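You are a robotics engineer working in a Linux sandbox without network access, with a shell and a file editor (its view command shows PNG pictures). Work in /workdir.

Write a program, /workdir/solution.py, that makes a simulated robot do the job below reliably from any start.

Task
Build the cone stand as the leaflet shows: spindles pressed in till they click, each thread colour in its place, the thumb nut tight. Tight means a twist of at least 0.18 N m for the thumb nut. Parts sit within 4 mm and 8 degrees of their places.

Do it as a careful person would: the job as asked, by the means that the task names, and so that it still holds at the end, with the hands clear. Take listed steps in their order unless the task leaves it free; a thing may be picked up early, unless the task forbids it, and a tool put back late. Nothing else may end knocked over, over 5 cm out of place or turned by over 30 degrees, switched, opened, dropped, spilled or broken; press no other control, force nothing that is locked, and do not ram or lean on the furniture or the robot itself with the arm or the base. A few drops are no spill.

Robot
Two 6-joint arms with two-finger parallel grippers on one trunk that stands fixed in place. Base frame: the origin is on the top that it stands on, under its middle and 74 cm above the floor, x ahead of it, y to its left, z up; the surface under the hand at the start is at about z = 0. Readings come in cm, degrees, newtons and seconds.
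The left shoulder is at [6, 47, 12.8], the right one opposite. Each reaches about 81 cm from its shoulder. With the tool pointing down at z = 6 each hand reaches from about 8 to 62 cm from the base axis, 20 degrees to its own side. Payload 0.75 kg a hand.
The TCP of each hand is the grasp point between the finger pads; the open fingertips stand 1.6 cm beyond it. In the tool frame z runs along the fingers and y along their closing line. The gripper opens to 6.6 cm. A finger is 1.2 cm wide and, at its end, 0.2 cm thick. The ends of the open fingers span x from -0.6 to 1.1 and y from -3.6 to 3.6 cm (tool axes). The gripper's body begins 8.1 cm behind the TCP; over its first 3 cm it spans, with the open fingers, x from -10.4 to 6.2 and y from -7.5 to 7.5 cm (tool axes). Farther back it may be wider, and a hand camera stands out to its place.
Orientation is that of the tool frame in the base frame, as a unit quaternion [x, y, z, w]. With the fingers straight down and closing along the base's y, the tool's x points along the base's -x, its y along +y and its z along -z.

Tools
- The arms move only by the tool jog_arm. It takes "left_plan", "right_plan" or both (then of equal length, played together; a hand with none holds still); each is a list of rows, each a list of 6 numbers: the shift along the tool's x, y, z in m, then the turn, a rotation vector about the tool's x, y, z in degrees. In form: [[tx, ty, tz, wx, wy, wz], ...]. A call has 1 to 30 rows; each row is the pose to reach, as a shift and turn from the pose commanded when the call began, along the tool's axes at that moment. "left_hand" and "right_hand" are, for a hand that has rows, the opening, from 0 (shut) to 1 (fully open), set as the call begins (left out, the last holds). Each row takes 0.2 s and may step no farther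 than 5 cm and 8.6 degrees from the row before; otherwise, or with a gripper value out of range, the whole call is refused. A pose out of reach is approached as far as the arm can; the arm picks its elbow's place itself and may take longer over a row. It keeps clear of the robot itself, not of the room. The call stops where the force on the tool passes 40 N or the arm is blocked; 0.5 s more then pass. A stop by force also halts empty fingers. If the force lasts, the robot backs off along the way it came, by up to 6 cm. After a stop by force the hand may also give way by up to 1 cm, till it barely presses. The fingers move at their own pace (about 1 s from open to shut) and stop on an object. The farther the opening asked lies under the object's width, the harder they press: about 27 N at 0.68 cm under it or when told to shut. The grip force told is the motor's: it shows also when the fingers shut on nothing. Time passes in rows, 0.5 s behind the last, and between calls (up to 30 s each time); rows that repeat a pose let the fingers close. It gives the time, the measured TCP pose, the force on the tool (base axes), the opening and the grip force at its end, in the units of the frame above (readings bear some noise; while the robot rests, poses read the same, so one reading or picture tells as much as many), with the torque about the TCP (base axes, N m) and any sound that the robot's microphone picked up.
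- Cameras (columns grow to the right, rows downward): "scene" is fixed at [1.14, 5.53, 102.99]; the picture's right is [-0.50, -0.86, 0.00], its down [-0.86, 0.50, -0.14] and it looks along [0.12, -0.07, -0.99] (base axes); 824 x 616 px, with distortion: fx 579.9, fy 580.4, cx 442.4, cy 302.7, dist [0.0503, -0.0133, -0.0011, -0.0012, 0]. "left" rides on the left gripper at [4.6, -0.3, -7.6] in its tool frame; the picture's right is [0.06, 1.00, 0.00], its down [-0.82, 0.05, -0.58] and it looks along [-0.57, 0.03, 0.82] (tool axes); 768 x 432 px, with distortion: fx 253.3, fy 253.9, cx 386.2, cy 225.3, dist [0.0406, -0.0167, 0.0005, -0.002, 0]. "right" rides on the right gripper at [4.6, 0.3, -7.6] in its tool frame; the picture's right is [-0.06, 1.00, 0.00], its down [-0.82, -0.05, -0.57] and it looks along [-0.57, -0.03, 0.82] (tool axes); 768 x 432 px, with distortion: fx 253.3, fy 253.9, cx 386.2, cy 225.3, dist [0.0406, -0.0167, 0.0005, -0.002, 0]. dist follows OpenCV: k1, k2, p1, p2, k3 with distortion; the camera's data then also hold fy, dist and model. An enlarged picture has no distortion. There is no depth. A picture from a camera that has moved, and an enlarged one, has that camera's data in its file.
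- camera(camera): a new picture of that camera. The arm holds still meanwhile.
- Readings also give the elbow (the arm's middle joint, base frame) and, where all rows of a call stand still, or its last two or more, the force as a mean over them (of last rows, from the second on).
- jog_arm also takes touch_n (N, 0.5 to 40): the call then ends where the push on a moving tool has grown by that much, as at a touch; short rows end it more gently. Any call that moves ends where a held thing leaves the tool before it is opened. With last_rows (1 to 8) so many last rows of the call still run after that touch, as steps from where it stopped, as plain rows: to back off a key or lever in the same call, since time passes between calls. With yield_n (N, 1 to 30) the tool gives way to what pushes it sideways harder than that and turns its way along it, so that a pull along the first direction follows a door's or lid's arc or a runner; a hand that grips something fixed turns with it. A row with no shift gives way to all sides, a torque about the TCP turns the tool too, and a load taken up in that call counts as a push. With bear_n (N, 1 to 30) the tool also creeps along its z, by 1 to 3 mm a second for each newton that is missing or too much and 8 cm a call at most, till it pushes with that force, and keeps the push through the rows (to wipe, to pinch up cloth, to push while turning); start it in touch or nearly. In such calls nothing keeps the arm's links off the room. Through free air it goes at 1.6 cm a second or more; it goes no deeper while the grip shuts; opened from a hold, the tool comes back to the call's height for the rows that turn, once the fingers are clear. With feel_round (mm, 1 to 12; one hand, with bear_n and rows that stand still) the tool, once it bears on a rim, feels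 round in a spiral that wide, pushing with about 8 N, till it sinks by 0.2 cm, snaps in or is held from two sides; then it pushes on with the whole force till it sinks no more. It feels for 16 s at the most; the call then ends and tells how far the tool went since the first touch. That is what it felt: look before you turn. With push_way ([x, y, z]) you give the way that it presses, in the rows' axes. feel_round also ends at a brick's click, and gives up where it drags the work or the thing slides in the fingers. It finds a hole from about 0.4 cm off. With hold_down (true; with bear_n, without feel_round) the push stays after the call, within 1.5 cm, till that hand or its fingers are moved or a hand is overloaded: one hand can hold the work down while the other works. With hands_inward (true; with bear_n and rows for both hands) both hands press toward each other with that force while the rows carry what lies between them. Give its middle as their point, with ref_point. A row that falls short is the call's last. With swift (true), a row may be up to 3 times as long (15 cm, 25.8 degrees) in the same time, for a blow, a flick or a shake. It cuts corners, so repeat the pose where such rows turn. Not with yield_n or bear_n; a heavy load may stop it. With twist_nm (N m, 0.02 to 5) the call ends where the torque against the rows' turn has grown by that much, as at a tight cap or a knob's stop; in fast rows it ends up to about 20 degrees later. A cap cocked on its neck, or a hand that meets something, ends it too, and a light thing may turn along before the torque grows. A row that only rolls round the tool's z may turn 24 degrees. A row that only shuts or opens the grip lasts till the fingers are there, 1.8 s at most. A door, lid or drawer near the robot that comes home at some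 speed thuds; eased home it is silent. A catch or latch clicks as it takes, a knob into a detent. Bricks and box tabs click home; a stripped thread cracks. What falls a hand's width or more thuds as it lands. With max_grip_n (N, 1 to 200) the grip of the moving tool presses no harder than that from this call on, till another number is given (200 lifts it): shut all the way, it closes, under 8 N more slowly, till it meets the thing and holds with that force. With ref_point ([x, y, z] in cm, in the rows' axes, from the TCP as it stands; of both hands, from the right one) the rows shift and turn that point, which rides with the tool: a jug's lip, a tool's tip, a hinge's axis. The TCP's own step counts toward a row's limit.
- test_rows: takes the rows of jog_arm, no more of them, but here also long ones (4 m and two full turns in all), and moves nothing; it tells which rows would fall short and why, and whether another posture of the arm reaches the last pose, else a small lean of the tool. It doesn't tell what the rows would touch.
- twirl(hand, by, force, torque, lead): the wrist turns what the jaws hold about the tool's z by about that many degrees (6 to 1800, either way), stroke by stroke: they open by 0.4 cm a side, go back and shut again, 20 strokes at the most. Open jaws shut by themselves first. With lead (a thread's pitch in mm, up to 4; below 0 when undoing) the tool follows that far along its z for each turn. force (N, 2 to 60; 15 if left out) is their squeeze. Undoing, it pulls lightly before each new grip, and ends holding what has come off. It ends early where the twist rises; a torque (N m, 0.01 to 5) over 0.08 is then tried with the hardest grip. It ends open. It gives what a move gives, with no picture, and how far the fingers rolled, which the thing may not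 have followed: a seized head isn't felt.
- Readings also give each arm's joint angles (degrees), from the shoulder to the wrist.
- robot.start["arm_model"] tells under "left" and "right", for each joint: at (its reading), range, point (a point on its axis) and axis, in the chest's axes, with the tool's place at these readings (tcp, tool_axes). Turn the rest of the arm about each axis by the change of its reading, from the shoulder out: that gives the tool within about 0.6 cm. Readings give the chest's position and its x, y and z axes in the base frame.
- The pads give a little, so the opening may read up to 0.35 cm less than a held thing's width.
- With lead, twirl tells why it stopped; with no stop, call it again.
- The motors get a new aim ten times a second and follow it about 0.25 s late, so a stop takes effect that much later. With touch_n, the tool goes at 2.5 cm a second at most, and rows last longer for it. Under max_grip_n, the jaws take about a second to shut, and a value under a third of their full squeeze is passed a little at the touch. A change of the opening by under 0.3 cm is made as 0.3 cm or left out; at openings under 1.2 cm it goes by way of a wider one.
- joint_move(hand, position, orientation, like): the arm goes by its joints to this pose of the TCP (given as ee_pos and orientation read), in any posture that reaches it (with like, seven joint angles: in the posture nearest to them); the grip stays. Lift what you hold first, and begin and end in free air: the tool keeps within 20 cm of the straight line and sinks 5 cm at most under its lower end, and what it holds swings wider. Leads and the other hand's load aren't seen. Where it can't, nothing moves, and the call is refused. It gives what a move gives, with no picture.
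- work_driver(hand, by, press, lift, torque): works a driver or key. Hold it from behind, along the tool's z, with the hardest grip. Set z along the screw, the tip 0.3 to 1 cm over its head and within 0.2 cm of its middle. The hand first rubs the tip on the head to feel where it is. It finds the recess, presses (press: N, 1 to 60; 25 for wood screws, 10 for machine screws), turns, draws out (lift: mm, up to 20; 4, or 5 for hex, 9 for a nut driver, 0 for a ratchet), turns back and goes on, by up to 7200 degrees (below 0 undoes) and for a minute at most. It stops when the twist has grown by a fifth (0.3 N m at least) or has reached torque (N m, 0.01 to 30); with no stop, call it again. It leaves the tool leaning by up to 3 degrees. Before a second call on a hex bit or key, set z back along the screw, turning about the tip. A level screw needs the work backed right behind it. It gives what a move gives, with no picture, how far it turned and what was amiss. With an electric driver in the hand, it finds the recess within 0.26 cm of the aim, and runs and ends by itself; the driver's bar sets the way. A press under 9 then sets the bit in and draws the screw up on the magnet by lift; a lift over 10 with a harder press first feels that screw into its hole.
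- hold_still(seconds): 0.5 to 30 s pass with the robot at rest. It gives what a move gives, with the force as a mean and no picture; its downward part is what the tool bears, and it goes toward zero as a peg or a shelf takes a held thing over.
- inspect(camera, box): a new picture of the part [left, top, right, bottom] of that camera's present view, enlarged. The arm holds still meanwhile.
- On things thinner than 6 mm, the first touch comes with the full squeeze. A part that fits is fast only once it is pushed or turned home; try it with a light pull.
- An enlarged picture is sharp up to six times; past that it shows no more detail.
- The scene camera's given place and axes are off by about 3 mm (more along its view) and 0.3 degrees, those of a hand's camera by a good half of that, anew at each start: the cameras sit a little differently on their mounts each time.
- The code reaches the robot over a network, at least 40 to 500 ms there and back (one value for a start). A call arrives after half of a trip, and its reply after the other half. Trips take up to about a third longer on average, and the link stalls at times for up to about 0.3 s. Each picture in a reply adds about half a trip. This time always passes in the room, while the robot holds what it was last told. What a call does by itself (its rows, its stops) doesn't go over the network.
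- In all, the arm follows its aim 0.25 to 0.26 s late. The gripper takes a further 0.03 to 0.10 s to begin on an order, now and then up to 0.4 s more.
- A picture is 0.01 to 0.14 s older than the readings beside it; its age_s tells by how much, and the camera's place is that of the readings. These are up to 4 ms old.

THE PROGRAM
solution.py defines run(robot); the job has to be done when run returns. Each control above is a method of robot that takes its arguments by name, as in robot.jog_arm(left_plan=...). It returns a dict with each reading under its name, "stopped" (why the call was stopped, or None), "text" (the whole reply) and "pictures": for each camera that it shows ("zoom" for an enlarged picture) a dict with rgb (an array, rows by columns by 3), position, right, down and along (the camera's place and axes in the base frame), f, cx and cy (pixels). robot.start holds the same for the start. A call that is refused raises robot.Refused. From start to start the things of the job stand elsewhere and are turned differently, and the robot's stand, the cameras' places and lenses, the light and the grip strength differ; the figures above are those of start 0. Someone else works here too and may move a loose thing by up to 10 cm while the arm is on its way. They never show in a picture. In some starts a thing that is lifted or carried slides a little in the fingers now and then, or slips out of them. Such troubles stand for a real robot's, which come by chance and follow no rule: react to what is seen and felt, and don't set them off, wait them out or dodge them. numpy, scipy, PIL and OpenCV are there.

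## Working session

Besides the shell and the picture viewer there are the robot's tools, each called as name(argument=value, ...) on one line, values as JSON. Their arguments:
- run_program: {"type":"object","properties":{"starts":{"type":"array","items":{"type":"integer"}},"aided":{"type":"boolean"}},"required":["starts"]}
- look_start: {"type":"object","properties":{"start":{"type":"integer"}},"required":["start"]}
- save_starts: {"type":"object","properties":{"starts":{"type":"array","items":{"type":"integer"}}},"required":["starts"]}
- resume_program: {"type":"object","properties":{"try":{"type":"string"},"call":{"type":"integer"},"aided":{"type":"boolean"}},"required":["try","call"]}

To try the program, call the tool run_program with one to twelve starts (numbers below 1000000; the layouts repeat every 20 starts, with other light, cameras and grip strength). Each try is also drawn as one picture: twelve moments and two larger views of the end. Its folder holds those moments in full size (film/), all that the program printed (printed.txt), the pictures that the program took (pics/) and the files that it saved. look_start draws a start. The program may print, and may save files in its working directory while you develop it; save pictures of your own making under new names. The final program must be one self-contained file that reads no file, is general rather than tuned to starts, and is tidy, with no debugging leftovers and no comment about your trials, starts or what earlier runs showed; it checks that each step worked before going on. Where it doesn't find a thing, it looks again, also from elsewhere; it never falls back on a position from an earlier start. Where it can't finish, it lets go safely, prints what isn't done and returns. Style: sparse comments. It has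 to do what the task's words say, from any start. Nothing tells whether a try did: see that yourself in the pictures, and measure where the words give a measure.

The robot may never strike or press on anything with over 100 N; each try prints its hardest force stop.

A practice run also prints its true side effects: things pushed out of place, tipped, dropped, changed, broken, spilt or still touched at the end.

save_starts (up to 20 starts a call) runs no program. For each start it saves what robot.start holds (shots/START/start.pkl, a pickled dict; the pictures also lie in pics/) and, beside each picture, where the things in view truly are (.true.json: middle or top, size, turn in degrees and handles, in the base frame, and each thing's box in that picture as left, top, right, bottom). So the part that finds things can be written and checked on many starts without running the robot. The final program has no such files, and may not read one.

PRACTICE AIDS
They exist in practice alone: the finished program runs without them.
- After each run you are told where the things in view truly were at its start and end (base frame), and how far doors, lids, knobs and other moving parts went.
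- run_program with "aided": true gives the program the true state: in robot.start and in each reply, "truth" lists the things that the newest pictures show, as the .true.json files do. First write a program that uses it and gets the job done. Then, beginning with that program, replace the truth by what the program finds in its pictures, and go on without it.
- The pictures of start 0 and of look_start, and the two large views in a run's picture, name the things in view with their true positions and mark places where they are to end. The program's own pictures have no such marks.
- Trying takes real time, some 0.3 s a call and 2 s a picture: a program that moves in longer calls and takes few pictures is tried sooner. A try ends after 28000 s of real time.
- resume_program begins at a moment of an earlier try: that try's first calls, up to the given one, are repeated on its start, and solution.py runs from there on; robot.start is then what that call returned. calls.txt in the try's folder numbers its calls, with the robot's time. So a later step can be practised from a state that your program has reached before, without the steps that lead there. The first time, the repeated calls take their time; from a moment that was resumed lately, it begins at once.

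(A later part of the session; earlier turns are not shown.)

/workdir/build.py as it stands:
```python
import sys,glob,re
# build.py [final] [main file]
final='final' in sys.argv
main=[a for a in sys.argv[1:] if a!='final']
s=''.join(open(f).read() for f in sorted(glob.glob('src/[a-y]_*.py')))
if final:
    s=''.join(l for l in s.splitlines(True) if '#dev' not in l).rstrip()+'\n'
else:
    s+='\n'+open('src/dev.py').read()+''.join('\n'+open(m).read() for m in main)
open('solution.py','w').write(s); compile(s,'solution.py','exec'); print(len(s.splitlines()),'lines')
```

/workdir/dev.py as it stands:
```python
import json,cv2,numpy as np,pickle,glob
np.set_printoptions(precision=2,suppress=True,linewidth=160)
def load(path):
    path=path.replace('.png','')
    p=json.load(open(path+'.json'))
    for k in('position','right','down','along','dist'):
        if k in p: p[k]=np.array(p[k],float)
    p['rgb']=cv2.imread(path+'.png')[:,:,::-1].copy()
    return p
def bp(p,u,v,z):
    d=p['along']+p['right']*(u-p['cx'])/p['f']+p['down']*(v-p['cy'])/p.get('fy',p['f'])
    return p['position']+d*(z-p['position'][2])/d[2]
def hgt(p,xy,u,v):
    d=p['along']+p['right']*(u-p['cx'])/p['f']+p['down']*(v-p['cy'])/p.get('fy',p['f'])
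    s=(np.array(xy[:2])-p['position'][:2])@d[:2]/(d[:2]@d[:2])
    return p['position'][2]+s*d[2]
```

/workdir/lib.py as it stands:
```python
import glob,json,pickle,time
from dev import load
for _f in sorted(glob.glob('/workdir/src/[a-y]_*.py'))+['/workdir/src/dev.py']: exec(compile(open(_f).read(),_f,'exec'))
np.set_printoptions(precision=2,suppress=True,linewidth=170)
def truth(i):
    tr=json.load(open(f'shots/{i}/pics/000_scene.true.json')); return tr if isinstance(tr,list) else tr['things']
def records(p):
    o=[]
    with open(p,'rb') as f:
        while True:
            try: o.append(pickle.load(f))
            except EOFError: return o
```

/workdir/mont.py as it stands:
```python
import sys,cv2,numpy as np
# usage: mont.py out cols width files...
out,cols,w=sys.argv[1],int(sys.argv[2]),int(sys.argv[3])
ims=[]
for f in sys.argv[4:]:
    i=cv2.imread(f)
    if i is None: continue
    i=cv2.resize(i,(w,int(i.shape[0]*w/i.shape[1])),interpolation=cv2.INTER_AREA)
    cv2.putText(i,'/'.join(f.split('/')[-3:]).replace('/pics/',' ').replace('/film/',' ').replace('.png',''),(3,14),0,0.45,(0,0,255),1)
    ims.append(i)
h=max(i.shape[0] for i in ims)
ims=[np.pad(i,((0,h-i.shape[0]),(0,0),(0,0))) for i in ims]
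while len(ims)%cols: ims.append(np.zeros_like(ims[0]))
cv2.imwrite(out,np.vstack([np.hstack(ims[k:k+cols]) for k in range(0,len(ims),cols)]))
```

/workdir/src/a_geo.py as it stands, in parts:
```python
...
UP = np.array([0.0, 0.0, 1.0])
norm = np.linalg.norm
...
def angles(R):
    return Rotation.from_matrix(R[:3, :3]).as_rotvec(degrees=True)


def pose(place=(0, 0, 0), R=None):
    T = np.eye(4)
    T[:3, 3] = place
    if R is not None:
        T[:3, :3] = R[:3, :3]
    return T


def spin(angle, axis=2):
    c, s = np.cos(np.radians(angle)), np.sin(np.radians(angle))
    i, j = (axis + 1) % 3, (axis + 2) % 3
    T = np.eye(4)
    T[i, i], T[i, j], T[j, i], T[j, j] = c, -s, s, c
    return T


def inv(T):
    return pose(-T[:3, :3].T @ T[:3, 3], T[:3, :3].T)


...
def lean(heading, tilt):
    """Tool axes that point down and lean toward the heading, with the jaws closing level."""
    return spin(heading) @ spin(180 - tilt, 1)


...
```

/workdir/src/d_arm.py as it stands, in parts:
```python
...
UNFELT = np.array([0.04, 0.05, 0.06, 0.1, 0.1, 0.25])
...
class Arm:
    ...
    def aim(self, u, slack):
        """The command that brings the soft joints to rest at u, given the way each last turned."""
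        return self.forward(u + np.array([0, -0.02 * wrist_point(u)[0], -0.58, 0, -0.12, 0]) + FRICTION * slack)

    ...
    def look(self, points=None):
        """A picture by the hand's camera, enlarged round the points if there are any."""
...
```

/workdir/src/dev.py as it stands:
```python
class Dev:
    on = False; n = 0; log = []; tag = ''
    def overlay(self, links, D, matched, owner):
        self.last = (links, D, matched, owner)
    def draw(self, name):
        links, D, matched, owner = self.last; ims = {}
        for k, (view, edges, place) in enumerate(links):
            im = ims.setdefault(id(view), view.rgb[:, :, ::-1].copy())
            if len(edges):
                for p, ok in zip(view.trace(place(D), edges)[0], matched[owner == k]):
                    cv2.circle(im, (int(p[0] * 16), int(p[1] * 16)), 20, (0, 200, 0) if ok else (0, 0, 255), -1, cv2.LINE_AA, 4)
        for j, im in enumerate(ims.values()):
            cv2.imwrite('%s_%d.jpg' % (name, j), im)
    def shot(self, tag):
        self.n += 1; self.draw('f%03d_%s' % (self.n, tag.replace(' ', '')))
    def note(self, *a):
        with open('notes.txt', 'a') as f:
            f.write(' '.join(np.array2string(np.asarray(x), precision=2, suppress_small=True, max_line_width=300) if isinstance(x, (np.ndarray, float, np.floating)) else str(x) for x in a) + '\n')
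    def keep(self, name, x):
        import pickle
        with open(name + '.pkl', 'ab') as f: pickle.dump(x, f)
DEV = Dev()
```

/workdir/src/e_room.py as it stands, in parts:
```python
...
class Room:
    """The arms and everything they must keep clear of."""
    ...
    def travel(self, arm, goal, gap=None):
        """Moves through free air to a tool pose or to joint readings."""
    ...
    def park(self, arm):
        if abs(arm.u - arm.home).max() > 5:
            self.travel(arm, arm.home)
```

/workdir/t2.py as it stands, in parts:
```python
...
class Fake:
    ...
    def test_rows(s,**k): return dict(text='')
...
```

run_program(starts=[1,3,4,6,8,12,14,17,18,19], aided=true)

```text
start 1: the program crashed; ended at 35 s after 19 calls; force stops 0; side effects: none; picture: runs/005_start1/film.png
truly, at the start (base frame, cm): cone stand base middle [31.2, -7.2, 3.3], turned -90.0 degrees; foam pad middle [29.7, 18.5, 1.1], turned 81.0 degrees; cone holder middle [20.8, -33.1, 2.9], turned 18.0 degrees; thread cone middle [29.2, -25.7, 5.4], turned -90.0 degrees; foam pad middle [29.2, 11.3, 1.1], turned -90.0 degrees; cone holder middle [11.6, -23.2, 2.7], turned -89.0 degrees; thread cone middle [37.1, -24.2, 5.4], turned 110.0 degrees; foam pad middle [40.8, 16.1, 1.1], turned -9.0 degrees; cone holder middle [13.4, -29.4, 2.9], turned -24.0 degrees; thread cone middle [32.6, -37.3, 5.4], turned -8.0 degrees; square mast middle [42.7, -6.8, 2.0], turned 45.0 degrees; thread guide bar middle [17.2, -7.2, 1.2], turned 90.0 degrees; steel spindle middle [19.7, 20.3, 5.4], turned 90.0 degrees; steel spindle middle [19.7, 15.5, 5.4], turned 90.0 degrees; steel spindle middle [19.7, 10.7, 5.4], turned 90.0 degrees; thumb nut middle [38.6, 8.4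, 1.4], turned 39.0 degrees
truly, at the end (base frame, cm): cone stand base middle [31.2, -7.2, 3.3], turned -90.0 degrees; foam pad middle [29.7, 18.5, 1.1], turned 81.0 degrees; cone holder middle [20.8, -33.1, 2.9], turned 18.0 degrees; thread cone middle [29.2, -25.7, 5.4], turned -90.0 degrees; foam pad middle [29.2, 11.3, 1.1], turned -90.0 degrees; cone holder middle [11.6, -23.2, 2.7], turned -89.0 degrees; thread cone middle [37.1, -24.2, 5.4], turned 110.0 degrees; foam pad middle [40.8, 16.1, 1.1], turned -9.0 degrees; cone holder middle [13.4, -29.4, 2.9], turned -24.0 degrees; thread cone middle [32.6, -37.3, 5.4], turned -8.0 degrees; square mast middle [42.7, -6.8, 2.0], turned 45.0 degrees; thread guide bar middle [17.2, -7.2, 1.2], turned 90.0 degrees; steel spindle middle [19.7, 20.3, 5.4], turned 90.0 degrees; steel spindle middle [19.7, 15.5, 5.4], turned 90.0 degrees; steel spindle middle [19.7, 10.7, 5.4], turned 90.0 degrees; thumb nut middle [38.6, 8.4, 1.4], turned 39.0 degrees
solution.py:760: RuntimeWarning: Mean of empty slice.
  DEV.note('cal', arm.name, swing, tilt, matched.mean(), matched.sum(), (T - arm.tool @ arm.mount)[:3, 3], angles(T @ inv(arm.tool @ arm.mount)))  #dev
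  ret = ret.dtype.type(ret / rcount)
Traceback (most recent call last):
  File "solution.py", line 828, in run
    calibrate(room, arm, base)
    ~~~~~~~~~^^^^^^^^^^^^^^^^^
  File "solution.py", line 765, in calibrate
    DEV.note('offsets', arm.name, arm.offsets, arm.shift, misfit(x)[9:].reshape(-1, 9).std(0))  #dev
                                                                 ^
UnboundLocalError: cannot access local variable 'x' where it is not associated with a value

start 3: the program crashed; ended at 100 s after 50 calls; force stops 0; side effects: none; picture: runs/005_start3/film.png
truly, at the start (base frame, cm): cone stand base middle [36.2, -2.2, 3.3], turned -90.0 degrees; foam pad middle [35.9, 26.8, 1.1], turned 155.0 degrees; cone holder middle [28.5, -27.3, 2.9], turned 114.0 degrees; thread cone middle [32.0, -19.3, 5.4], turned -90.0 degrees; foam pad middle [34.9, 17.4, 1.1], turned -77.0 degrees; cone holder middle [11.8, -33.6, 2.3], turned 32.0 degrees; thread cone middle [38.9, -20.8, 5.4], turned 179.0 degrees; foam pad middle [44.5, 31.8, 0.8], turned 93.0 degrees; cone holder middle [31.7, -33.8, 2.9], turned -136.0 degrees; thread cone middle [41.2, -31.6, 5.4], turned 17.0 degrees; square mast middle [47.7, -1.8, 2.0], turned 39.0 degrees; thread guide bar middle [22.2, -2.2, 1.2], turned 90.0 degrees; steel spindle middle [24.7, 25.3, 5.4], turned 90.0 degrees; steel spindle middle [24.7, 20.5, 5.4], turned 90.0 degrees; steel spindle middle [24.7, 15.7, 5.4], turned 90.0 degrees; thumb nut middle [43.2, 16.3, 1.4], turned 90.0 degrees
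truly, at the end (base frame, cm): cone stand base middle [36.2, -2.2, 3.3], turned -90.0 degrees; foam pad middle [35.9, 26.8, 1.1], turned 155.0 degrees; cone holder middle [28.5, -27.3, 2.9], turned 114.0 degrees; thread cone middle [32.0, -19.3, 5.4], turned -90.0 degrees; foam pad middle [34.9, 17.4, 1.1], turned -77.0 degrees; cone holder middle [11.8, -33.6, 2.3], turned 32.0 degrees; thread cone middle [38.9, -20.8, 5.4], turned 179.0 degrees; foam pad middle [44.5, 31.8, 0.8], turned 93.0 degrees; cone holder middle [31.7, -33.8, 2.9], turned -136.0 degrees; thread cone middle [41.2, -31.6, 5.4], turned 17.0 degrees; square mast middle [47.7, -1.8, 2.0], turned 39.0 degrees; thread guide bar middle [22.2, -2.2, 1.2], turned 90.0 degrees; steel spindle middle [24.7, 25.3, 5.4], turned 90.0 degrees; steel spindle middle [24.7, 20.5, 5.4], turned 90.0 degrees; steel spindle middle [24.7, 15.7, 5.4], turned 90.0 degrees; thumb nut middle [43.2, 16.3, 1.4], turned 90.0 degrees
solution.py:760: RuntimeWarning: Mean of empty slice.
  DEV.note('cal', arm.name, swing, tilt, matched.mean(), matched.sum(), (T - arm.tool @ arm.mount)[:3, 3], angles(T @ inv(arm.tool @ arm.mount)))  #dev
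  ret = ret.dtype.type(ret / rcount)
Traceback (most recent call last):
  File "solution.py", line 828, in run
    calibrate(room, arm, base)
    ~~~~~~~~~^^^^^^^^^^^^^^^^^
  File "solution.py", line 765, in calibrate
    DEV.note('offsets', arm.name, arm.offsets, arm.shift, misfit(x)[9:].reshape(-1, 9).std(0))  #dev
                                                                 ^
UnboundLocalError: cannot access local variable 'x' where it is not associated with a value

start 4: the program crashed; ended at 37 s after 19 calls; force stops 0; side effects: none; picture: runs/005_start4/film.png
truly, at the start (base frame, cm): cone stand base middle [35.2, 2.1, 3.3], turned -91.0 degrees; foam pad middle [32.3, 30.7, 1.1], turned 76.0 degrees; cone holder middle [15.1, -16.8, 2.6], turned 128.0 degrees; thread cone middle [32.6, -15.3, 5.4], turned -101.0 degrees; foam pad middle [34.9, 20.0, 1.1], turned -70.0 degrees; cone holder middle [23.4, -10.8, 2.9], turned -103.0 degrees; thread cone middle [42.9, -19.5, 5.4], turned -91.0 degrees; foam pad middle [45.5, 29.3, 1.1], turned 145.0 degrees; cone holder middle [24.3, -27.1, 2.9], turned 57.0 degrees; thread cone middle [45.5, -26.8, 5.4], turned 98.0 degrees; square mast middle [46.7, 2.5, 2.0], turned 31.0 degrees; thread guide bar middle [21.2, 2.3, 1.2], turned 89.0 degrees; steel spindle middle [24.0, 29.8, 5.4], turned 89.0 degrees; steel spindle middle [23.9, 25.0, 5.4], turned 89.0 degrees; steel spindle middle [23.9, 20.2, 5.4], turned 89.0 degrees; thumb nut middle [45.2, 21.4, 1.4], turned -26.0 degrees
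truly, at the end (base frame, cm): cone stand base middle [35.2, 2.1, 3.3], turned -91.0 degrees; foam pad middle [32.3, 30.7, 1.1], turned 76.0 degrees; cone holder middle [15.1, -16.8, 2.6], turned 128.0 degrees; thread cone middle [32.6, -15.3, 5.4], turned -101.0 degrees; foam pad middle [34.9, 20.0, 1.1], turned -70.0 degrees; cone holder middle [23.4, -10.8, 2.9], turned -103.0 degrees; thread cone middle [42.9, -19.5, 5.4], turned -91.0 degrees; foam pad middle [45.5, 29.3, 1.1], turned 145.0 degrees; cone holder middle [24.3, -27.1, 2.9], turned 57.0 degrees; thread cone middle [45.5, -26.8, 5.4], turned 98.0 degrees; square mast middle [46.7, 2.5, 2.0], turned 31.0 degrees; thread guide bar middle [21.2, 2.3, 1.2], turned 89.0 degrees; steel spindle middle [24.0, 29.8, 5.4], turned 89.0 degrees; steel spindle middle [23.9, 25.0, 5.4], turned 89.0 degrees; steel spindle middle [23.9, 20.2, 5.4], turned 89.0 degrees; thumb nut middle [45.2, 21.4, 1.4], turned -26.0 degrees
solution.py:760: RuntimeWarning: Mean of empty slice.
  DEV.note('cal', arm.name, swing, tilt, matched.mean(), matched.sum(), (T - arm.tool @ arm.mount)[:3, 3], angles(T @ inv(arm.tool @ arm.mount)))  #dev
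  ret = ret.dtype.type(ret / rcount)
Traceback (most recent call last):
  File "solution.py", line 828, in run
    calibrate(room, arm, base)
    ~~~~~~~~~^^^^^^^^^^^^^^^^^
  File "solution.py", line 765, in calibrate
    DEV.note('offsets', arm.name, arm.offsets, arm.shift, misfit(x)[9:].reshape(-1, 9).std(0))  #dev
                                                                 ^
UnboundLocalError: cannot access local variable 'x' where it is not associated with a value

start 6: the program crashed; ended at 34 s after 16 calls; force stops 0; side effects: none; picture: runs/005_start6/film.png
truly, at the start (base frame, cm): cone stand base middle [26.2, -2.2, 3.3], turned -90.0 degrees; foam pad middle [28.6, 30.8, 1.0], turned 89.0 degrees; cone holder middle [13.8, -14.6, 2.9], turned 170.0 degrees; thread cone middle [25.2, -22.0, 5.4], turned 88.0 degrees; foam pad middle [31.8, 18.2, 1.1], turned 163.0 degrees; cone holder middle [3.6, -14.0, 2.3], turned -137.0 degrees; thread cone middle [37.4, -19.4, 5.4], turned -112.0 degrees; foam pad middle [40.8, 23.8, 1.1], turned -54.0 degrees; cone holder middle [8.2, -28.1, 2.9], turned -164.0 degrees; thread cone middle [24.4, -31.9, 5.4], turned -123.0 degrees; square mast middle [37.7, -1.7, 2.0], turned 38.0 degrees; thread guide bar middle [12.2, -2.2, 1.2], turned 90.0 degrees; steel spindle middle [14.7, 25.3, 5.4], turned 90.0 degrees; steel spindle middle [14.7, 20.5, 5.4], turned 90.0 degrees; steel spindle middle [14.7, 15.7, 5.4], turned 90.0 degrees; thumb nut middle [38.8, 14.5, 1.4], turned -64.0 degrees
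truly, at the end (base frame, cm): cone stand base middle [26.2, -2.2, 3.3], turned -90.0 degrees; foam pad middle [28.6, 30.8, 1.0], turned 89.0 degrees; cone holder middle [13.8, -14.6, 2.9], turned 170.0 degrees; thread cone middle [25.2, -22.0, 5.4], turned 88.0 degrees; foam pad middle [31.8, 18.2, 1.1], turned 163.0 degrees; cone holder middle [3.6, -14.0, 2.3], turned -137.0 degrees; thread cone middle [37.4, -19.4, 5.4], turned -112.0 degrees; foam pad middle [40.8, 23.8, 1.1], turned -54.0 degrees; cone holder middle [8.2, -28.1, 2.9], turned -164.0 degrees; thread cone middle [24.4, -31.9, 5.4], turned -123.0 degrees; square mast middle [37.7, -1.7, 2.0], turned 38.0 degrees; thread guide bar middle [12.2, -2.2, 1.2], turned 90.0 degrees; steel spindle middle [14.7, 25.3, 5.4], turned 90.0 degrees; steel spindle middle [14.7, 20.5, 5.4], turned 90.0 degrees; steel spindle middle [14.7, 15.7, 5.4], turned 90.0 degrees; thumb nut middle [38.8, 14.5, 1.4], turned -64.0 degrees
solution.py:760: RuntimeWarning: Mean of empty slice.
  DEV.note('cal', arm.name, swing, tilt, matched.mean(), matched.sum(), (T - arm.tool @ arm.mount)[:3, 3], angles(T @ inv(arm.tool @ arm.mount)))  #dev
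  ret = ret.dtype.type(ret / rcount)
Traceback (most recent call last):
  File "solution.py", line 828, in run
    calibrate(room, arm, base)
    ~~~~~~~~~^^^^^^^^^^^^^^^^^
  File "solution.py", line 754, in calibrate
    room.travel(arm, T, WIDEST)
    ~~~~~~~~~~~^^^^^^^^^^^^^^^^
  File "solution.py", line 684, in travel
    raise Trouble('the %s arm did not get there: %s' % (arm.name, stopped))
<run_path>.Trouble: the left arm did not get there: None

start 8: the program crashed; ended at 26 s after 16 calls; force stops 0; side effects: none; picture: runs/005_start8/film.png
truly, at the start (base frame, cm): cone stand base middle [26.4, -2.3, 3.3], turned -90.0 degrees; foam pad middle [22.9, 31.3, 0.9], turned 24.0 degrees; cone holder middle [15.4, -15.6, 2.9], turned 23.0 degrees; thread cone middle [24.4, -20.9, 5.4], turned -90.0 degrees; foam pad middle [25.9, 15.4, 1.1], turned -49.0 degrees; cone holder middle [9.4, -30.2, 2.9], turned -137.0 degrees; thread cone middle [32.7, -20.1, 5.4], turned 12.0 degrees; foam pad middle [34.1, 31.3, 0.9], turned 91.0 degrees; cone holder middle [19.9, -28.2, 2.9], turned 83.0 degrees; thread cone middle [36.1, -31.6, 5.4], turned -45.0 degrees; square mast middle [37.9, -1.9, 2.0], turned 34.0 degrees; thread guide bar middle [12.4, -2.4, 1.2], turned 90.0 degrees; steel spindle middle [14.8, 25.1, 5.4], turned 90.0 degrees; steel spindle middle [14.8, 20.3, 5.4], turned 90.0 degrees; steel spindle middle [14.8, 15.5, 5.4], turned 90.0 degrees; thumb nut middle [34.5, 20.1, 1.4], turned 47.0 degrees
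truly, at the end (base frame, cm): cone stand base middle [26.4, -2.3, 3.3], turned -90.0 degrees; foam pad middle [22.9, 31.3, 0.9], turned 24.0 degrees; cone holder middle [15.4, -15.6, 2.9], turned 23.0 degrees; thread cone middle [24.4, -20.9, 5.4], turned -90.0 degrees; foam pad middle [25.9, 15.4, 1.1], turned -49.0 degrees; cone holder middle [9.4, -30.2, 2.9], turned -137.0 degrees; thread cone middle [32.7, -20.1, 5.4], turned 12.0 degrees; foam pad middle [34.1, 31.3, 0.9], turned 91.0 degrees; cone holder middle [19.9, -28.2, 2.9], turned 83.0 degrees; thread cone middle [36.1, -31.6, 5.4], turned -45.0 degrees; square mast middle [37.9, -1.9, 2.0], turned 34.0 degrees; thread guide bar middle [12.4, -2.4, 1.2], turned 90.0 degrees; steel spindle middle [14.8, 25.1, 5.4], turned 90.0 degrees; steel spindle middle [14.8, 20.3, 5.4], turned 90.0 degrees; steel spindle middle [14.8, 15.5, 5.4], turned 90.0 degrees; thumb nut middle [34.5, 20.1, 1.4], turned 47.0 degrees
solution.py:760: RuntimeWarning: Mean of empty slice.
  DEV.note('cal', arm.name, swing, tilt, matched.mean(), matched.sum(), (T - arm.tool @ arm.mount)[:3, 3], angles(T @ inv(arm.tool @ arm.mount)))  #dev
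  ret = ret.dtype.type(ret / rcount)
Traceback (most recent call last):
  File "solution.py", line 828, in run
    calibrate(room, arm, base)
    ~~~~~~~~~^^^^^^^^^^^^^^^^^
  File "solution.py", line 754, in calibrate
    room.travel(arm, T, WIDEST)
    ~~~~~~~~~~~^^^^^^^^^^^^^^^^
  File "solution.py", line 684, in travel
    raise Trouble('the %s arm did not get there: %s' % (arm.name, stopped))
<run_path>.Trouble: the left arm did not get there: None

start 12: the program crashed; ended at 87 s after 50 calls; force stops 0; side effects: none; picture: runs/005_start12/film.png
truly, at the start (base frame, cm): cone stand base middle [34.5, -0.5, 3.3], turned -89.0 degrees; foam pad middle [35.7, 30.7, 1.1], turned -164.0 degrees; cone holder middle [16.9, -25.5, 2.9], turned -99.0 degrees; thread cone middle [33.0, -19.1, 5.4], turned -89.0 degrees; foam pad middle [35.0, 20.3, 1.1], turned 150.0 degrees; cone holder middle [24.4, -27.4, 2.9], turned -4.0 degrees; thread cone middle [46.6, -21.2, 5.4], turned -7.0 degrees; foam pad middle [50.8, 26.6, 0.8], turned -63.0 degrees; cone holder middle [17.5, -35.9, 2.3], turned 111.0 degrees; thread cone middle [40.4, -31.6, 5.4], turned 65.0 degrees; square mast middle [46.0, 0.2, 2.0], turned 32.0 degrees; thread guide bar middle [20.5, -0.9, 1.2], turned 91.0 degrees; steel spindle middle [22.3, 26.7, 5.4], turned 91.0 degrees; steel spindle middle [22.5, 21.9, 5.4], turned 91.0 degrees; steel spindle middle [22.6, 17.1, 5.4], turned 91.0 degrees; thumb nut middle [47.2, 17.4, 1.4], turned -150.0 degrees
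truly, at the end (base frame, cm): cone stand base middle [34.5, -0.5, 3.3], turned -89.0 degrees; foam pad middle [35.7, 30.7, 1.1], turned -164.0 degrees; cone holder middle [16.9, -25.5, 2.9], turned -99.0 degrees; thread cone middle [33.0, -19.1, 5.4], turned -89.0 degrees; foam pad middle [35.0, 20.3, 1.1], turned 150.0 degrees; cone holder middle [24.4, -27.4, 2.9], turned -4.0 degrees; thread cone middle [46.6, -21.2, 5.4], turned -7.0 degrees; foam pad middle [50.8, 26.6, 0.8], turned -63.0 degrees; cone holder middle [17.5, -35.9, 2.3], turned 111.0 degrees; thread cone middle [40.4, -31.6, 5.4], turned 65.0 degrees; square mast middle [46.0, 0.2, 2.0], turned 32.0 degrees; thread guide bar middle [20.5, -0.9, 1.2], turned 91.0 degrees; steel spindle middle [22.3, 26.7, 5.4], turned 91.0 degrees; steel spindle middle [22.5, 21.9, 5.4], turned 91.0 degrees; steel spindle middle [22.6, 17.1, 5.4], turned 91.0 degrees; thumb nut middle [47.2, 17.4, 1.4], turned -150.0 degrees
solution.py:760: RuntimeWarning: Mean of empty slice.
  DEV.note('cal', arm.name, swing, tilt, matched.mean(), matched.sum(), (T - arm.tool @ arm.mount)[:3, 3], angles(T @ inv(arm.tool @ arm.mount)))  #dev
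  ret = ret.dtype.type(ret / rcount)
Traceback (most recent call last):
  File "solution.py", line 828, in run
    calibrate(room, arm, base)
    ~~~~~~~~~^^^^^^^^^^^^^^^^^
  File "solution.py", line 765, in calibrate
    DEV.note('offsets', arm.name, arm.offsets, arm.shift, misfit(x)[9:].reshape(-1, 9).std(0))  #dev
                                                                 ^
UnboundLocalError: cannot access local variable 'x' where it is not associated with a value

start 14: the program crashed; ended at 7 s after 3 calls; force stops 0; side effects: none; picture: runs/005_start14/film.png
truly, at the start (base frame, cm): cone stand base middle [30.4, 3.8, 3.3], turned -88.0 degrees; foam pad middle [31.6, 30.2, 1.1], turned -72.0 degrees; cone holder middle [13.5, -17.5, 2.9], turned 120.0 degrees; thread cone middle [29.0, -14.8, 5.4], turned -88.0 degrees; foam pad middle [27.7, 22.2, 1.1], turned -88.0 degrees; cone holder middle [19.3, -16.4, 2.9], turned -177.0 degrees; thread cone middle [42.1, -14.1, 5.4], turned 121.0 degrees; foam pad middle [40.4, 36.8, 1.0], turned 20.0 degrees; cone holder middle [15.9, -30.2, 2.6], turned 30.0 degrees; thread cone middle [38.7, -29.4, 5.2], turned -169.0 degrees; square mast middle [41.9, 4.6, 2.0], turned 43.0 degrees; thread guide bar middle [16.4, 3.3, 1.2], turned 92.0 degrees; steel spindle middle [17.9, 30.9, 5.4], turned 92.0 degrees; steel spindle middle [18.1, 26.1, 5.4], turned 92.0 degrees; steel spindle middle [18.3, 21.3, 5.4], turned 92.0 degrees; thumb nut middle [36.3, 19.5, 1.4], turned -143.0 degrees
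truly, at the end (base frame, cm): cone stand base middle [30.4, 3.8, 3.3], turned -88.0 degrees; foam pad middle [31.6, 30.2, 1.1], turned -72.0 degrees; cone holder middle [13.5, -17.5, 2.9], turned 120.0 degrees; thread cone middle [29.0, -14.8, 5.4], turned -88.0 degrees; foam pad middle [27.7, 22.2, 1.1], turned -88.0 degrees; cone holder middle [19.3, -16.4, 2.9], turned -177.0 degrees; thread cone middle [42.1, -14.1, 5.4], turned 121.0 degrees; foam pad middle [40.4, 36.8, 1.0], turned 20.0 degrees; cone holder middle [15.9, -30.2, 2.6], turned 30.0 degrees; thread cone middle [38.7, -29.4, 5.2], turned -169.0 degrees; square mast middle [41.9, 4.6, 2.0], turned 43.0 degrees; thread guide bar middle [16.4, 3.3, 1.2], turned 92.0 degrees; steel spindle middle [18.1, 26.1, 5.4], turned 92.0 degrees; steel spindle middle [18.3, 21.3, 5.4], turned 92.0 degrees; thumb nut middle [36.3, 19.5, 1.4], turned -143.0 degrees; blue toddler t-shirt middle [33.9, -45.6, 3.2], its own corners (two of the hem, then the upper outer ends) [[41.8, -45.1, 0.1], [34.6, -46.0, 0.1], [29.0, -35.8, 0.1], [39.4, -53.3, 0.1]], the middle of its top edge [25.5, -43.3, 0.5], 20% lying open
Traceback (most recent call last):
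  File "solution.py", line 815, in run
    room.things = from_truth(room, r['truth'])
                  ~~~~~~~~~~^^^^^^^^^^^^^^^^^^
  File "solution.py", line 798, in from_truth
    n, c, z = t['name'], t['centre'], t['foot_top_z']
                                      ~^^^^^^^^^^^^^^
KeyError: 'foot_top_z'

start 17: the program crashed; ended at 85 s after 50 calls; force stops 0; side effects: none; picture: runs/005_start17/film.png
truly, at the start (base frame, cm): cone stand base middle [33.7, 2.6, 3.3], turned 88.0 degrees; foam pad middle [27.8, 33.0, 1.1], turned 50.0 degrees; cone holder middle [8.1, -14.9, 2.3], turned 40.0 degrees; thread cone middle [30.8, -14.8, 5.4], turned 56.0 degrees; foam pad middle [29.9, 23.2, 1.1], turned 5.0 degrees; cone holder middle [17.8, -11.9, 2.9], turned 32.0 degrees; thread cone middle [41.3, -18.9, 5.4], turned 0.0 degrees; foam pad middle [38.9, 33.0, 1.1], turned -154.0 degrees; cone holder middle [16.0, -30.6, 2.6], turned 15.0 degrees; thread cone middle [33.2, -28.5, 5.4], turned 16.0 degrees; square mast middle [42.7, 3.2, 2.0], turned 17.0 degrees; thread guide bar middle [17.2, 2.8, 1.2], turned 90.0 degrees; steel spindle middle [19.7, 30.3, 5.4], turned 90.0 degrees; steel spindle middle [19.7, 25.5, 5.4], turned 90.0 degrees; steel spindle middle [19.7, 20.7, 5.4], turned 90.0 degrees; thumb nut middle [36.5, 18.7, 1.4], turned 144.0 degrees
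truly, at the end (base frame, cm): cone stand base middle [33.7, 2.6, 3.3], turned 88.0 degrees; foam pad middle [27.8, 33.0, 1.1], turned 50.0 degrees; cone holder middle [8.1, -14.9, 2.3], turned 40.0 degrees; thread cone middle [30.8, -14.8, 5.4], turned 56.0 degrees; foam pad middle [29.9, 23.2, 1.1], turned 5.0 degrees; cone holder middle [17.8, -11.9, 2.9], turned 32.0 degrees; thread cone middle [41.3, -18.9, 5.4], turned 0.0 degrees; foam pad middle [38.9, 33.0, 1.1], turned -154.0 degrees; cone holder middle [16.0, -30.6, 2.6], turned 15.0 degrees; thread cone middle [33.2, -28.5, 5.4], turned 16.0 degrees; square mast middle [42.7, 3.2, 2.0], turned 17.0 degrees; thread guide bar middle [17.2, 2.8, 1.2], turned 90.0 degrees; steel spindle middle [19.7, 30.3, 5.4], turned 90.0 degrees; steel spindle middle [19.7, 25.5, 5.4], turned 90.0 degrees; steel spindle middle [19.7, 20.7, 5.4], turned 90.0 degrees; thumb nut middle [36.5, 18.7, 1.4], turned 144.0 degrees
solution.py:760: RuntimeWarning: Mean of empty slice.
  DEV.note('cal', arm.name, swing, tilt, matched.mean(), matched.sum(), (T - arm.tool @ arm.mount)[:3, 3], angles(T @ inv(arm.tool @ arm.mount)))  #dev
  ret = ret.dtype.type(ret / rcount)
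Traceback (most recent call last):
  File "solution.py", line 828, in run
    calibrate(room, arm, base)
    ~~~~~~~~~^^^^^^^^^^^^^^^^^
  File "solution.py", line 765, in calibrate
    DEV.note('offsets', arm.name, arm.offsets, arm.shift, misfit(x)[9:].reshape(-1, 9).std(0))  #dev
                                                                 ^
UnboundLocalError: cannot access local variable 'x' where it is not associated with a value

start 18: the program crashed; ended at 27 s after 14 calls; force stops 0; side effects: none; picture: runs/005_start18/film.png
truly, at the start (base frame, cm): cone stand base middle [26.2, -2.2, 3.3], turned -90.0 degrees; foam pad middle [31.0, 31.7, 0.9], turned -32.0 degrees; cone holder middle [-2.9, -9.7, 2.3], turned 78.0 degrees; thread cone middle [26.5, -23.3, 5.4], turned 29.0 degrees; foam pad middle [25.5, 17.1, 1.1], turned -55.0 degrees; cone holder middle [20.5, -31.7, 2.9], turned -66.0 degrees; thread cone middle [37.4, -21.2, 5.4], turned -50.0 degrees; foam pad middle [39.8, 29.4, 1.1], turned 54.0 degrees; cone holder middle [4.1, -24.2, 2.3], turned -22.0 degrees; thread cone middle [30.0, -32.4, 5.4], turned 5.0 degrees; square mast middle [37.7, -1.7, 2.0], turned 28.0 degrees; thread guide bar middle [12.2, -2.2, 1.2], turned 90.0 degrees; steel spindle middle [14.7, 25.3, 5.4], turned 90.0 degrees; steel spindle middle [14.7, 20.5, 5.4], turned 90.0 degrees; steel spindle middle [14.7, 15.7, 5.4], turned 90.0 degrees; thumb nut middle [35.6, 17.3, 1.4], turned 62.0 degrees
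truly, at the end (base frame, cm): cone stand base middle [26.2, -2.2, 3.3], turned -90.0 degrees; foam pad middle [31.0, 31.7, 0.9], turned -32.0 degrees; cone holder middle [-2.9, -9.7, 2.3], turned 78.0 degrees; thread cone middle [26.5, -23.3, 5.4], turned 29.0 degrees; foam pad middle [25.5, 17.1, 1.1], turned -55.0 degrees; cone holder middle [20.5, -31.7, 2.9], turned -66.0 degrees; thread cone middle [37.4, -21.2, 5.4], turned -50.0 degrees; foam pad middle [39.8, 29.4, 1.1], turned 54.0 degrees; cone holder middle [4.1, -24.2, 2.3], turned -22.0 degrees; thread cone middle [30.0, -32.4, 5.4], turned 5.0 degrees; square mast middle [37.7, -1.7, 2.0], turned 28.0 degrees; thread guide bar middle [12.2, -2.2, 1.2], turned 90.0 degrees; steel spindle middle [14.7, 25.3, 5.4], turned 90.0 degrees; steel spindle middle [14.7, 20.5, 5.4], turned 90.0 degrees; steel spindle middle [14.7, 15.7, 5.4], turned 90.0 degrees; thumb nut middle [35.6, 17.3, 1.4], turned 62.0 degrees
Traceback (most recent call last):
  File "solution.py", line 828, in run
    calibrate(room, arm, base)
    ~~~~~~~~~^^^^^^^^^^^^^^^^^
  File "solution.py", line 754, in calibrate
    room.travel(arm, T, WIDEST)
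    ~~~~~~~~~~~^^^^^^^^^^^^^^^^
  File "solution.py", line 684, in travel
    raise Trouble('the %s arm did not get there: %s' % (arm.name, stopped))
<run_path>.Trouble: the left arm did not get there: None

start 19: the program ran to its end; ended at 93 s after 66 calls; force stops 0; side effects: none; picture: runs/005_start19/film.png
truly, at the start (base frame, cm): cone stand base middle [33.2, -2.7, 3.3], turned -91.0 degrees; foam pad middle [46.4, 24.3, 1.0], turned -27.0 degrees; cone holder middle [16.0, -22.2, 2.9], turned 57.0 degrees; thread cone middle [32.1, -19.7, 5.4], turned -161.0 degrees; foam pad middle [29.2, 16.3, 1.1], turned -90.0 degrees; cone holder middle [23.5, -26.6, 2.9], turned -74.0 degrees; thread cone middle [43.1, -21.1, 5.4], turned -80.0 degrees; foam pad middle [35.5, 29.9, 1.1], turned -144.0 degrees; cone holder middle [16.7, -32.9, 2.9], turned 153.0 degrees; thread cone middle [30.5, -32.6, 5.4], turned 174.0 degrees; square mast middle [42.7, -1.8, 2.0], turned 14.0 degrees; thread guide bar middle [17.2, -2.2, 1.2], turned 90.0 degrees; steel spindle middle [19.7, 25.3, 5.4], turned 90.0 degrees; steel spindle middle [19.7, 20.5, 5.4], turned 90.0 degrees; steel spindle middle [19.7, 15.7, 5.4], turned 90.0 degrees; thumb nut middle [35.8, 13.5, 1.4], turned -105.0 degrees
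truly, at the end (base frame, cm): cone stand base middle [33.2, -2.7, 3.3], turned -91.0 degrees; foam pad middle [46.4, 24.3, 1.0], turned -27.0 degrees; cone holder middle [16.0, -22.2, 2.9], turned 57.0 degrees; thread cone middle [32.1, -19.7, 5.4], turned -161.0 degrees; foam pad middle [29.2, 16.3, 1.1], turned -90.0 degrees; cone holder middle [23.5, -26.6, 2.9], turned -74.0 degrees; thread cone middle [43.1, -21.1, 5.4], turned -80.0 degrees; foam pad middle [35.5, 29.9, 1.1], turned -144.0 degrees; cone holder middle [16.7, -32.9, 2.9], turned 153.0 degrees; thread cone middle [30.5, -32.6, 5.4], turned 174.0 degrees; square mast middle [42.7, -1.8, 2.0], turned 14.0 degrees; thread guide bar middle [17.2, -2.2, 1.2], turned 90.0 degrees; steel spindle middle [19.7, 25.3, 5.4], turned 90.0 degrees; steel spindle middle [19.7, 20.5, 5.4], turned 90.0 degrees; steel spindle middle [19.7, 15.7, 5.4], turned 90.0 degrees; thumb nut middle [35.8, 13.5, 1.4], turned -105.0 degrees
left hand would fall short: row 2 (row 2: the arm is stretched; short by 67.1 cm and 0.0 degrees; no clear posture reaches the last pose from here)
```

```bash
cd /workdir; grep -h -A12 travel runs/005_start{6,18}/notes.txt | cut -c1-420 | head -30; cat runs/005_start19/notes.txt | cut -c1-170; tail -3 runs/005_start19/calls.txt | cut -c1-200
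```

```text
travel time: 33.8
left_ee_pos: [14.2, 15.14, 21.09]
left_orientation: [0.473, 0.879, -0.038, 0.054]
left_contact_force: [1.5, -0.8, -0.5]
left_ft_torque: [-0.06, 0.01, -0.02]
left_finger_gap: 6.59
left_grasp_force: 0.1
left_joint angles: [76.6, -10.4, 0.0, 105.2, -1.8, 77.9, 20.3]
left_elbow: [6.12, 46.61, 43.4]
left hand out of reach, approached as far as the arm can: row 1 (row 1: the arm would meet the robot's body; short by 1.4 cm and 2.0 degrees)
right_ee_pos: [32.71, -41.41, 28.43]
right_orientation: [-0.103, 0.986, 0.011, 0.128]
right_contact_force: [1.0, 0.5, -0.1]
--
travel time: 26.7
left_ee_pos: [14.52, 13.96, 21.14]
left_orientation: [0.499, 0.864, -0.041, 0.058]
left_contact_force: [1.6, -4.4, 1.1]
left_ft_torque: [-0.03, 0.0, -0.07]
left_finger_gap: 6.6
left_grasp_force: 0.1
left_joint angles: [76.5, -8.5, 0.0, 103.2, -1.6, 77.4, 16.6]
left_elbow: [6.31, 45.59, 43.4]
left hand out of reach, approached as far as the arm can: row 13 (row 13: the arm would meet the robot's body; short by 1.5 cm and 6.0 degrees)
right_ee_pos: [32.65, -41.38, 28.34]
right_orientation: [-0.103, 0.986, 0.011, 0.131]
right_contact_force: [1.6, 0.4, 1.3]
base [np.float64(0.8666666666666667), np.float64(0.47509578544061304)] [ 0.48 -1.15  0.  ] [-0.    0.   -1.61] [ 0.  0. -1.]
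fingers left [ 0.11 -0.05 -0.2 ] 1.
cal left 0 15 0.89 213 [ 0.94 -0.62  0.49] [-0.45  1.7  -2.37]
cal left 55 10 0.88 186 [-0.01 -0.23  0.03] [ 0.31 -0.38 -0.31]
cal left 0 42 0.79 181 [-0.25  0.17 -0.18] [-0.06 -0.37  0.33]
cal left -50 25 0.87 207 [ 0.61  0.24 -0.46] [-0.57  1.64 -0.05]
cal left 15 8 0.89 223 [-0.14  0.02 -0.17] [-0.25 -0.23 -0.06]
skip 25 25 [-75.97   5.35  93.26  19.66  62.44 -47.62]
skip -25 15 [-50.35   8.46  84.23  -6.96  75.16  34.87]
offsets left [ 0.42 -0.2   0.11 -2.2   0.26  3.  ] [ 0.86 -0.69  0.2 ] [0.73 0.76 0.16 0.86 0.74 1.07 0.31 0.34 0.3 ]
settle [ 0.08 -0.09  0.04 -0.05 -0.14  0.01 -0.01  0.07  0.02 -0.05  0.01  0.02]
settle [-0.04 -0.16  0.07  0.12  0.17 -0.01  0.01 -0.1   0.2   0.1  -0.08  0.08]
settle [-0.1  -0.02 -0.22  0.02  0.06  0.08  0.05  0.11 -0.1  -0.03 -0.12  0.12]
fingers right [ 0.23 -0.09 -0.34] 0.99
cal right 0 15 0.85 193 [ 0.87 -1.54  1.05] [ 0.05  5.79 -6.35]
cal right 55 10 0.86 180 [-1.05  0.12 -0.27] [ 0.96 -1.09  0.14]
cal right 0 42 0.83 174 [-0.27 -0.17  0.11] [0.31 0.63 0.67]
cal right -50 25 0.87 207 [ 0.48 -0.28 -0.46] [0.27 0.65 0.37]
cal right 15 8 0.88 217 [-0.05  0.04 -0.01] [ 0.4   0.17 -0.03]
skip 25 25 [ 76.82  -3.29 104.53 -22.45  59.23  45.  ]
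skip -25 15 [ 47.2   -2.02  98.03   6.15  69.53 -43.27]
offsets right [-0.54  0.48 -0.49  2.98  2.41  5.69] [ 1.4  -1.73  0.7 ] [0.59 0.81 0.1  0.69 0.46 0.2  0.8  0.75 0.2 ]
settle [-0.13  0.06  0.14  0.05 -0.32 -0.26  0.02  0.35  0.47 -0.13 -0.24 -0.51]
settle [-0.04  0.17  0.35  0.11 -0.25 -0.27 -0.1   0.19  0.44 -0.1  -0.11 -0.35]
settle [ 0.09  0.02 -0.09  0.11  0.04  0.42 -0.02 -0.14 -0.41  0.11  0.25  0.22]
64 88.4 s camera
65 92.6 s jog_arm
66 92.7 s test_rows
```

```bash
cd /workdir; cat > m_probe.py <<'E'
def run(robot):
    import re
    room = Room(robot); L, R = room.arms
    for arm in room.arms: room.park(arm)
    out = []
    for az in (10, -20, -50, -80, -110):
        for z in (3, 9, 15, 21, 28):
            for hd in (0, 90, 180):
                d = spin(az)[:3, 0]
                far = 26 if az > -60 else 22
                Ts = [pose((22, -24, z + 3), lean(hd, 0))] + [pose(d * r + UP * z, lean(hd, 0)) for r in np.arange(far, 1, -1.0)]
                back = inv(R.aim(R.u, R.slack))
                rows = [((back @ T)[:3, 3] / 100).tolist() + angles(back @ T).tolist() for T in Ts]
                try: t = robot.test_rows(right_plan=rows)['text']
                except Exception as e: t = 'refused ' + str(e)
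                out.append((az, z, hd, Ts, t))
    DEV.keep('probe', out)
    room.travel(R, pose((30, -25, 22), lean(140, 35)))
    R.look()
E
python3 build.py m_probe.py
cat > t3.py <<'E'
from lib import *
rows=[]
for d in glob.glob('runs/005_start*/moves.pkl'):
    M=records(d)
    for name,(u0,s0),part,s1,u1,opt,rep in M:
        if 'out of reach' in rep['text']: continue
        for j in range(6):
            rows.append((j,len(part),part[-1][j]-u0[j],s0[j],s1[j],u1[j]-part[-1][j],hash(d+name)%100,u1[j]-u0[j]))
A=np.array(rows)
for j in range(6):
    for nm,sel in(('long',(A[:,1]>5)&(abs(A[:,2])>3)),('short',(abs(A[:,2])<3)&(A[:,1]>2)&(A[:,1]<6)),('tiny',A[:,1]==2)):
        B=A[(A[:,0]==j)&sel]; o=''
        for k,m in(('same',(B[:,3]==B[:,4])&(abs(B[:,2])>UNFELT[j])),('rev',B[:,3]==-B[:,4]),('idle',abs(B[:,2])<=UNFELT[j])):
            e=B[m,5]*B[m,4] if k!='idle' else B[m,7]*B[m,4]
            if len(e): o+=' %s n%d %+.2f±%.2f'%(k,len(e),e.mean(),e.std())
        print(j,nm,o)
E
python3 t3.py
```

```text
813 lines
0 long  same n34 -0.04±0.13 rev n54 -0.04±0.28
0 short 
0 tiny  same n17 +0.10±0.15 rev n33 +0.04±0.17 idle n10 +0.03±0.04
1 long  same n27 +0.02±0.37 rev n63 +0.12±0.28
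1 short 
1 tiny  same n4 +0.01±0.11 rev n48 +0.32±0.22 idle n8 +0.08±0.10
2 long  same n30 -0.16±0.38 rev n58 +0.10±0.35
2 short 
2 tiny  same n18 +0.01±0.14 rev n36 +0.18±0.19 idle n6 +0.20±0.11
3 long  same n18 -0.21±0.19 rev n43 -0.12±0.45
3 short 
3 tiny  same n7 +0.26±0.31 rev n41 +0.26±0.29 idle n12 +0.18±0.15
4 long  same n34 +0.02±0.29 rev n52 -0.03±0.29
4 short 
4 tiny  same n14 +0.12±0.23 rev n33 +0.21±0.24 idle n13 +0.17±0.18
5 long  same n17 -0.03±0.26 rev n47 -0.04±0.50
5 short 
5 tiny  same n2 -0.06±0.27 rev n30 +0.36±0.33 idle n28 +0.18±0.34
```

run_program(starts=[18], aided=true)

```text
start 18: the program ran to its end; ended at 31 s after 79 calls; force stops 0; side effects: none; picture: runs/006_start18/film.png
truly, at the start (base frame, cm): cone stand base middle [26.2, -2.2, 3.3], turned -90.0 degrees; foam pad middle [31.0, 31.7, 0.9], turned -32.0 degrees; cone holder middle [-2.9, -9.7, 2.3], turned 78.0 degrees; thread cone middle [26.5, -23.3, 5.4], turned 29.0 degrees; foam pad middle [25.5, 17.1, 1.1], turned -55.0 degrees; cone holder middle [20.5, -31.7, 2.9], turned -66.0 degrees; thread cone middle [37.4, -21.2, 5.4], turned -50.0 degrees; foam pad middle [39.8, 29.4, 1.1], turned 54.0 degrees; cone holder middle [4.1, -24.2, 2.3], turned -22.0 degrees; thread cone middle [30.0, -32.4, 5.4], turned 5.0 degrees; square mast middle [37.7, -1.7, 2.0], turned 28.0 degrees; thread guide bar middle [12.2, -2.2, 1.2], turned 90.0 degrees; steel spindle middle [14.7, 25.3, 5.4], turned 90.0 degrees; steel spindle middle [14.7, 20.5, 5.4], turned 90.0 degrees; steel spindle middle [14.7, 15.7, 5.4], turned 90.0 degrees; thumb nut middle [35.6, 17.3, 1.4], turned 62.0 degrees
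truly, at the end (base frame, cm): cone stand base middle [26.2, -2.2, 3.3], turned -90.0 degrees; foam pad middle [31.0, 31.7, 0.9], turned -32.0 degrees; cone holder middle [-2.9, -9.7, 2.3], turned 78.0 degrees; thread cone middle [26.5, -23.3, 5.4], turned 29.0 degrees; foam pad middle [25.5, 17.1, 1.1], turned -55.0 degrees; cone holder middle [20.5, -31.7, 2.9], turned -66.0 degrees; thread cone middle [37.4, -21.2, 5.4], turned -50.0 degrees; foam pad middle [39.8, 29.4, 1.1], turned 54.0 degrees; cone holder middle [4.1, -24.2, 2.3], turned -22.0 degrees; thread cone middle [30.0, -32.4, 5.4], turned 5.0 degrees; square mast middle [37.7, -1.7, 2.0], turned 28.0 degrees; thread guide bar middle [12.2, -2.2, 1.2], turned 90.0 degrees; steel spindle middle [14.7, 25.3, 5.4], turned 90.0 degrees; steel spindle middle [14.7, 20.5, 5.4], turned 90.0 degrees; steel spindle middle [14.7, 15.7, 5.4], turned 90.0 degrees; thumb nut middle [35.6, 17.3, 1.4], turned 62.0 degrees
```

```bash
cd /workdir; cat > t4.py <<'E'
from lib import *
import re
P=records('runs/006_start18/probe.pkl')[0]
print(P[0][4][:500])
res={}
for az,z,hd,Ts,t in P:
    m=re.findall(r'row (\d+): ([^;)]*)',t)
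    if m:
        k=int(m[0][0])-1; res[az,z,hd]='%4.0f%s'%(norm(Ts[k][:2,3]),'b' if 'body' in m[0][1] else m[0][1][4:6])
    else: res[az,z,hd]='   -'+t[:1]
for hd in(0,90,180):
    print('hd',hd)
    for z in(3,9,15,21,28): print(z,' '.join(res[az,z,hd] for az in(10,-20,-50,-80,-110)))
E
python3 t4.py; ls runs/006_start18/pics
```

```text
right hand would fall short: row 11, 12, 13, 14, 15, 16, 17, 18, 19, 20, 21, 22, 23, 24, 25, 26 (row 11: the arm would meet the robot's body; short by 1.0 cm and 0.0 degrees; no clear posture reaches the last pose from here)
hd 0
3   17b   16b   20b   22b   22b
9   17b   16b   20b   22b   22b
15   17b   16b   20b   22b   22b
21   26ar   16b   20b   22b   22b
28   26t    16b   20b   22b   22b
hd 90
3   17b   16b   20b   22b   22b
9   17b   16b   20b   22b   22b
15   17b   16b   20b   22b   22b
21   26ar   16b   20b   22b   22b
28   26t    16b   20b   22b   22b
hd 180
3   17b   16b   20b   22b   22b
9   17b   16b   20b   22b   22b
15   17b   16b   20b   22b   22b
21   26ar   16b   20b   22b   22b
28   26t    16b   20b   22b   22b
000_left.json
000_left.png
000_right.json
000_right.png
000_scene.json
000_scene.png
084_right.json
084_right.png
```

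```bash
cd /workdir; python3 mont.py view/a.png 2 760 $(ls runs/006_start18/pics/*right.png | tail -1) $(ls runs/006_start18/film/*.png | tail -1)
```

```text
(no output)
```

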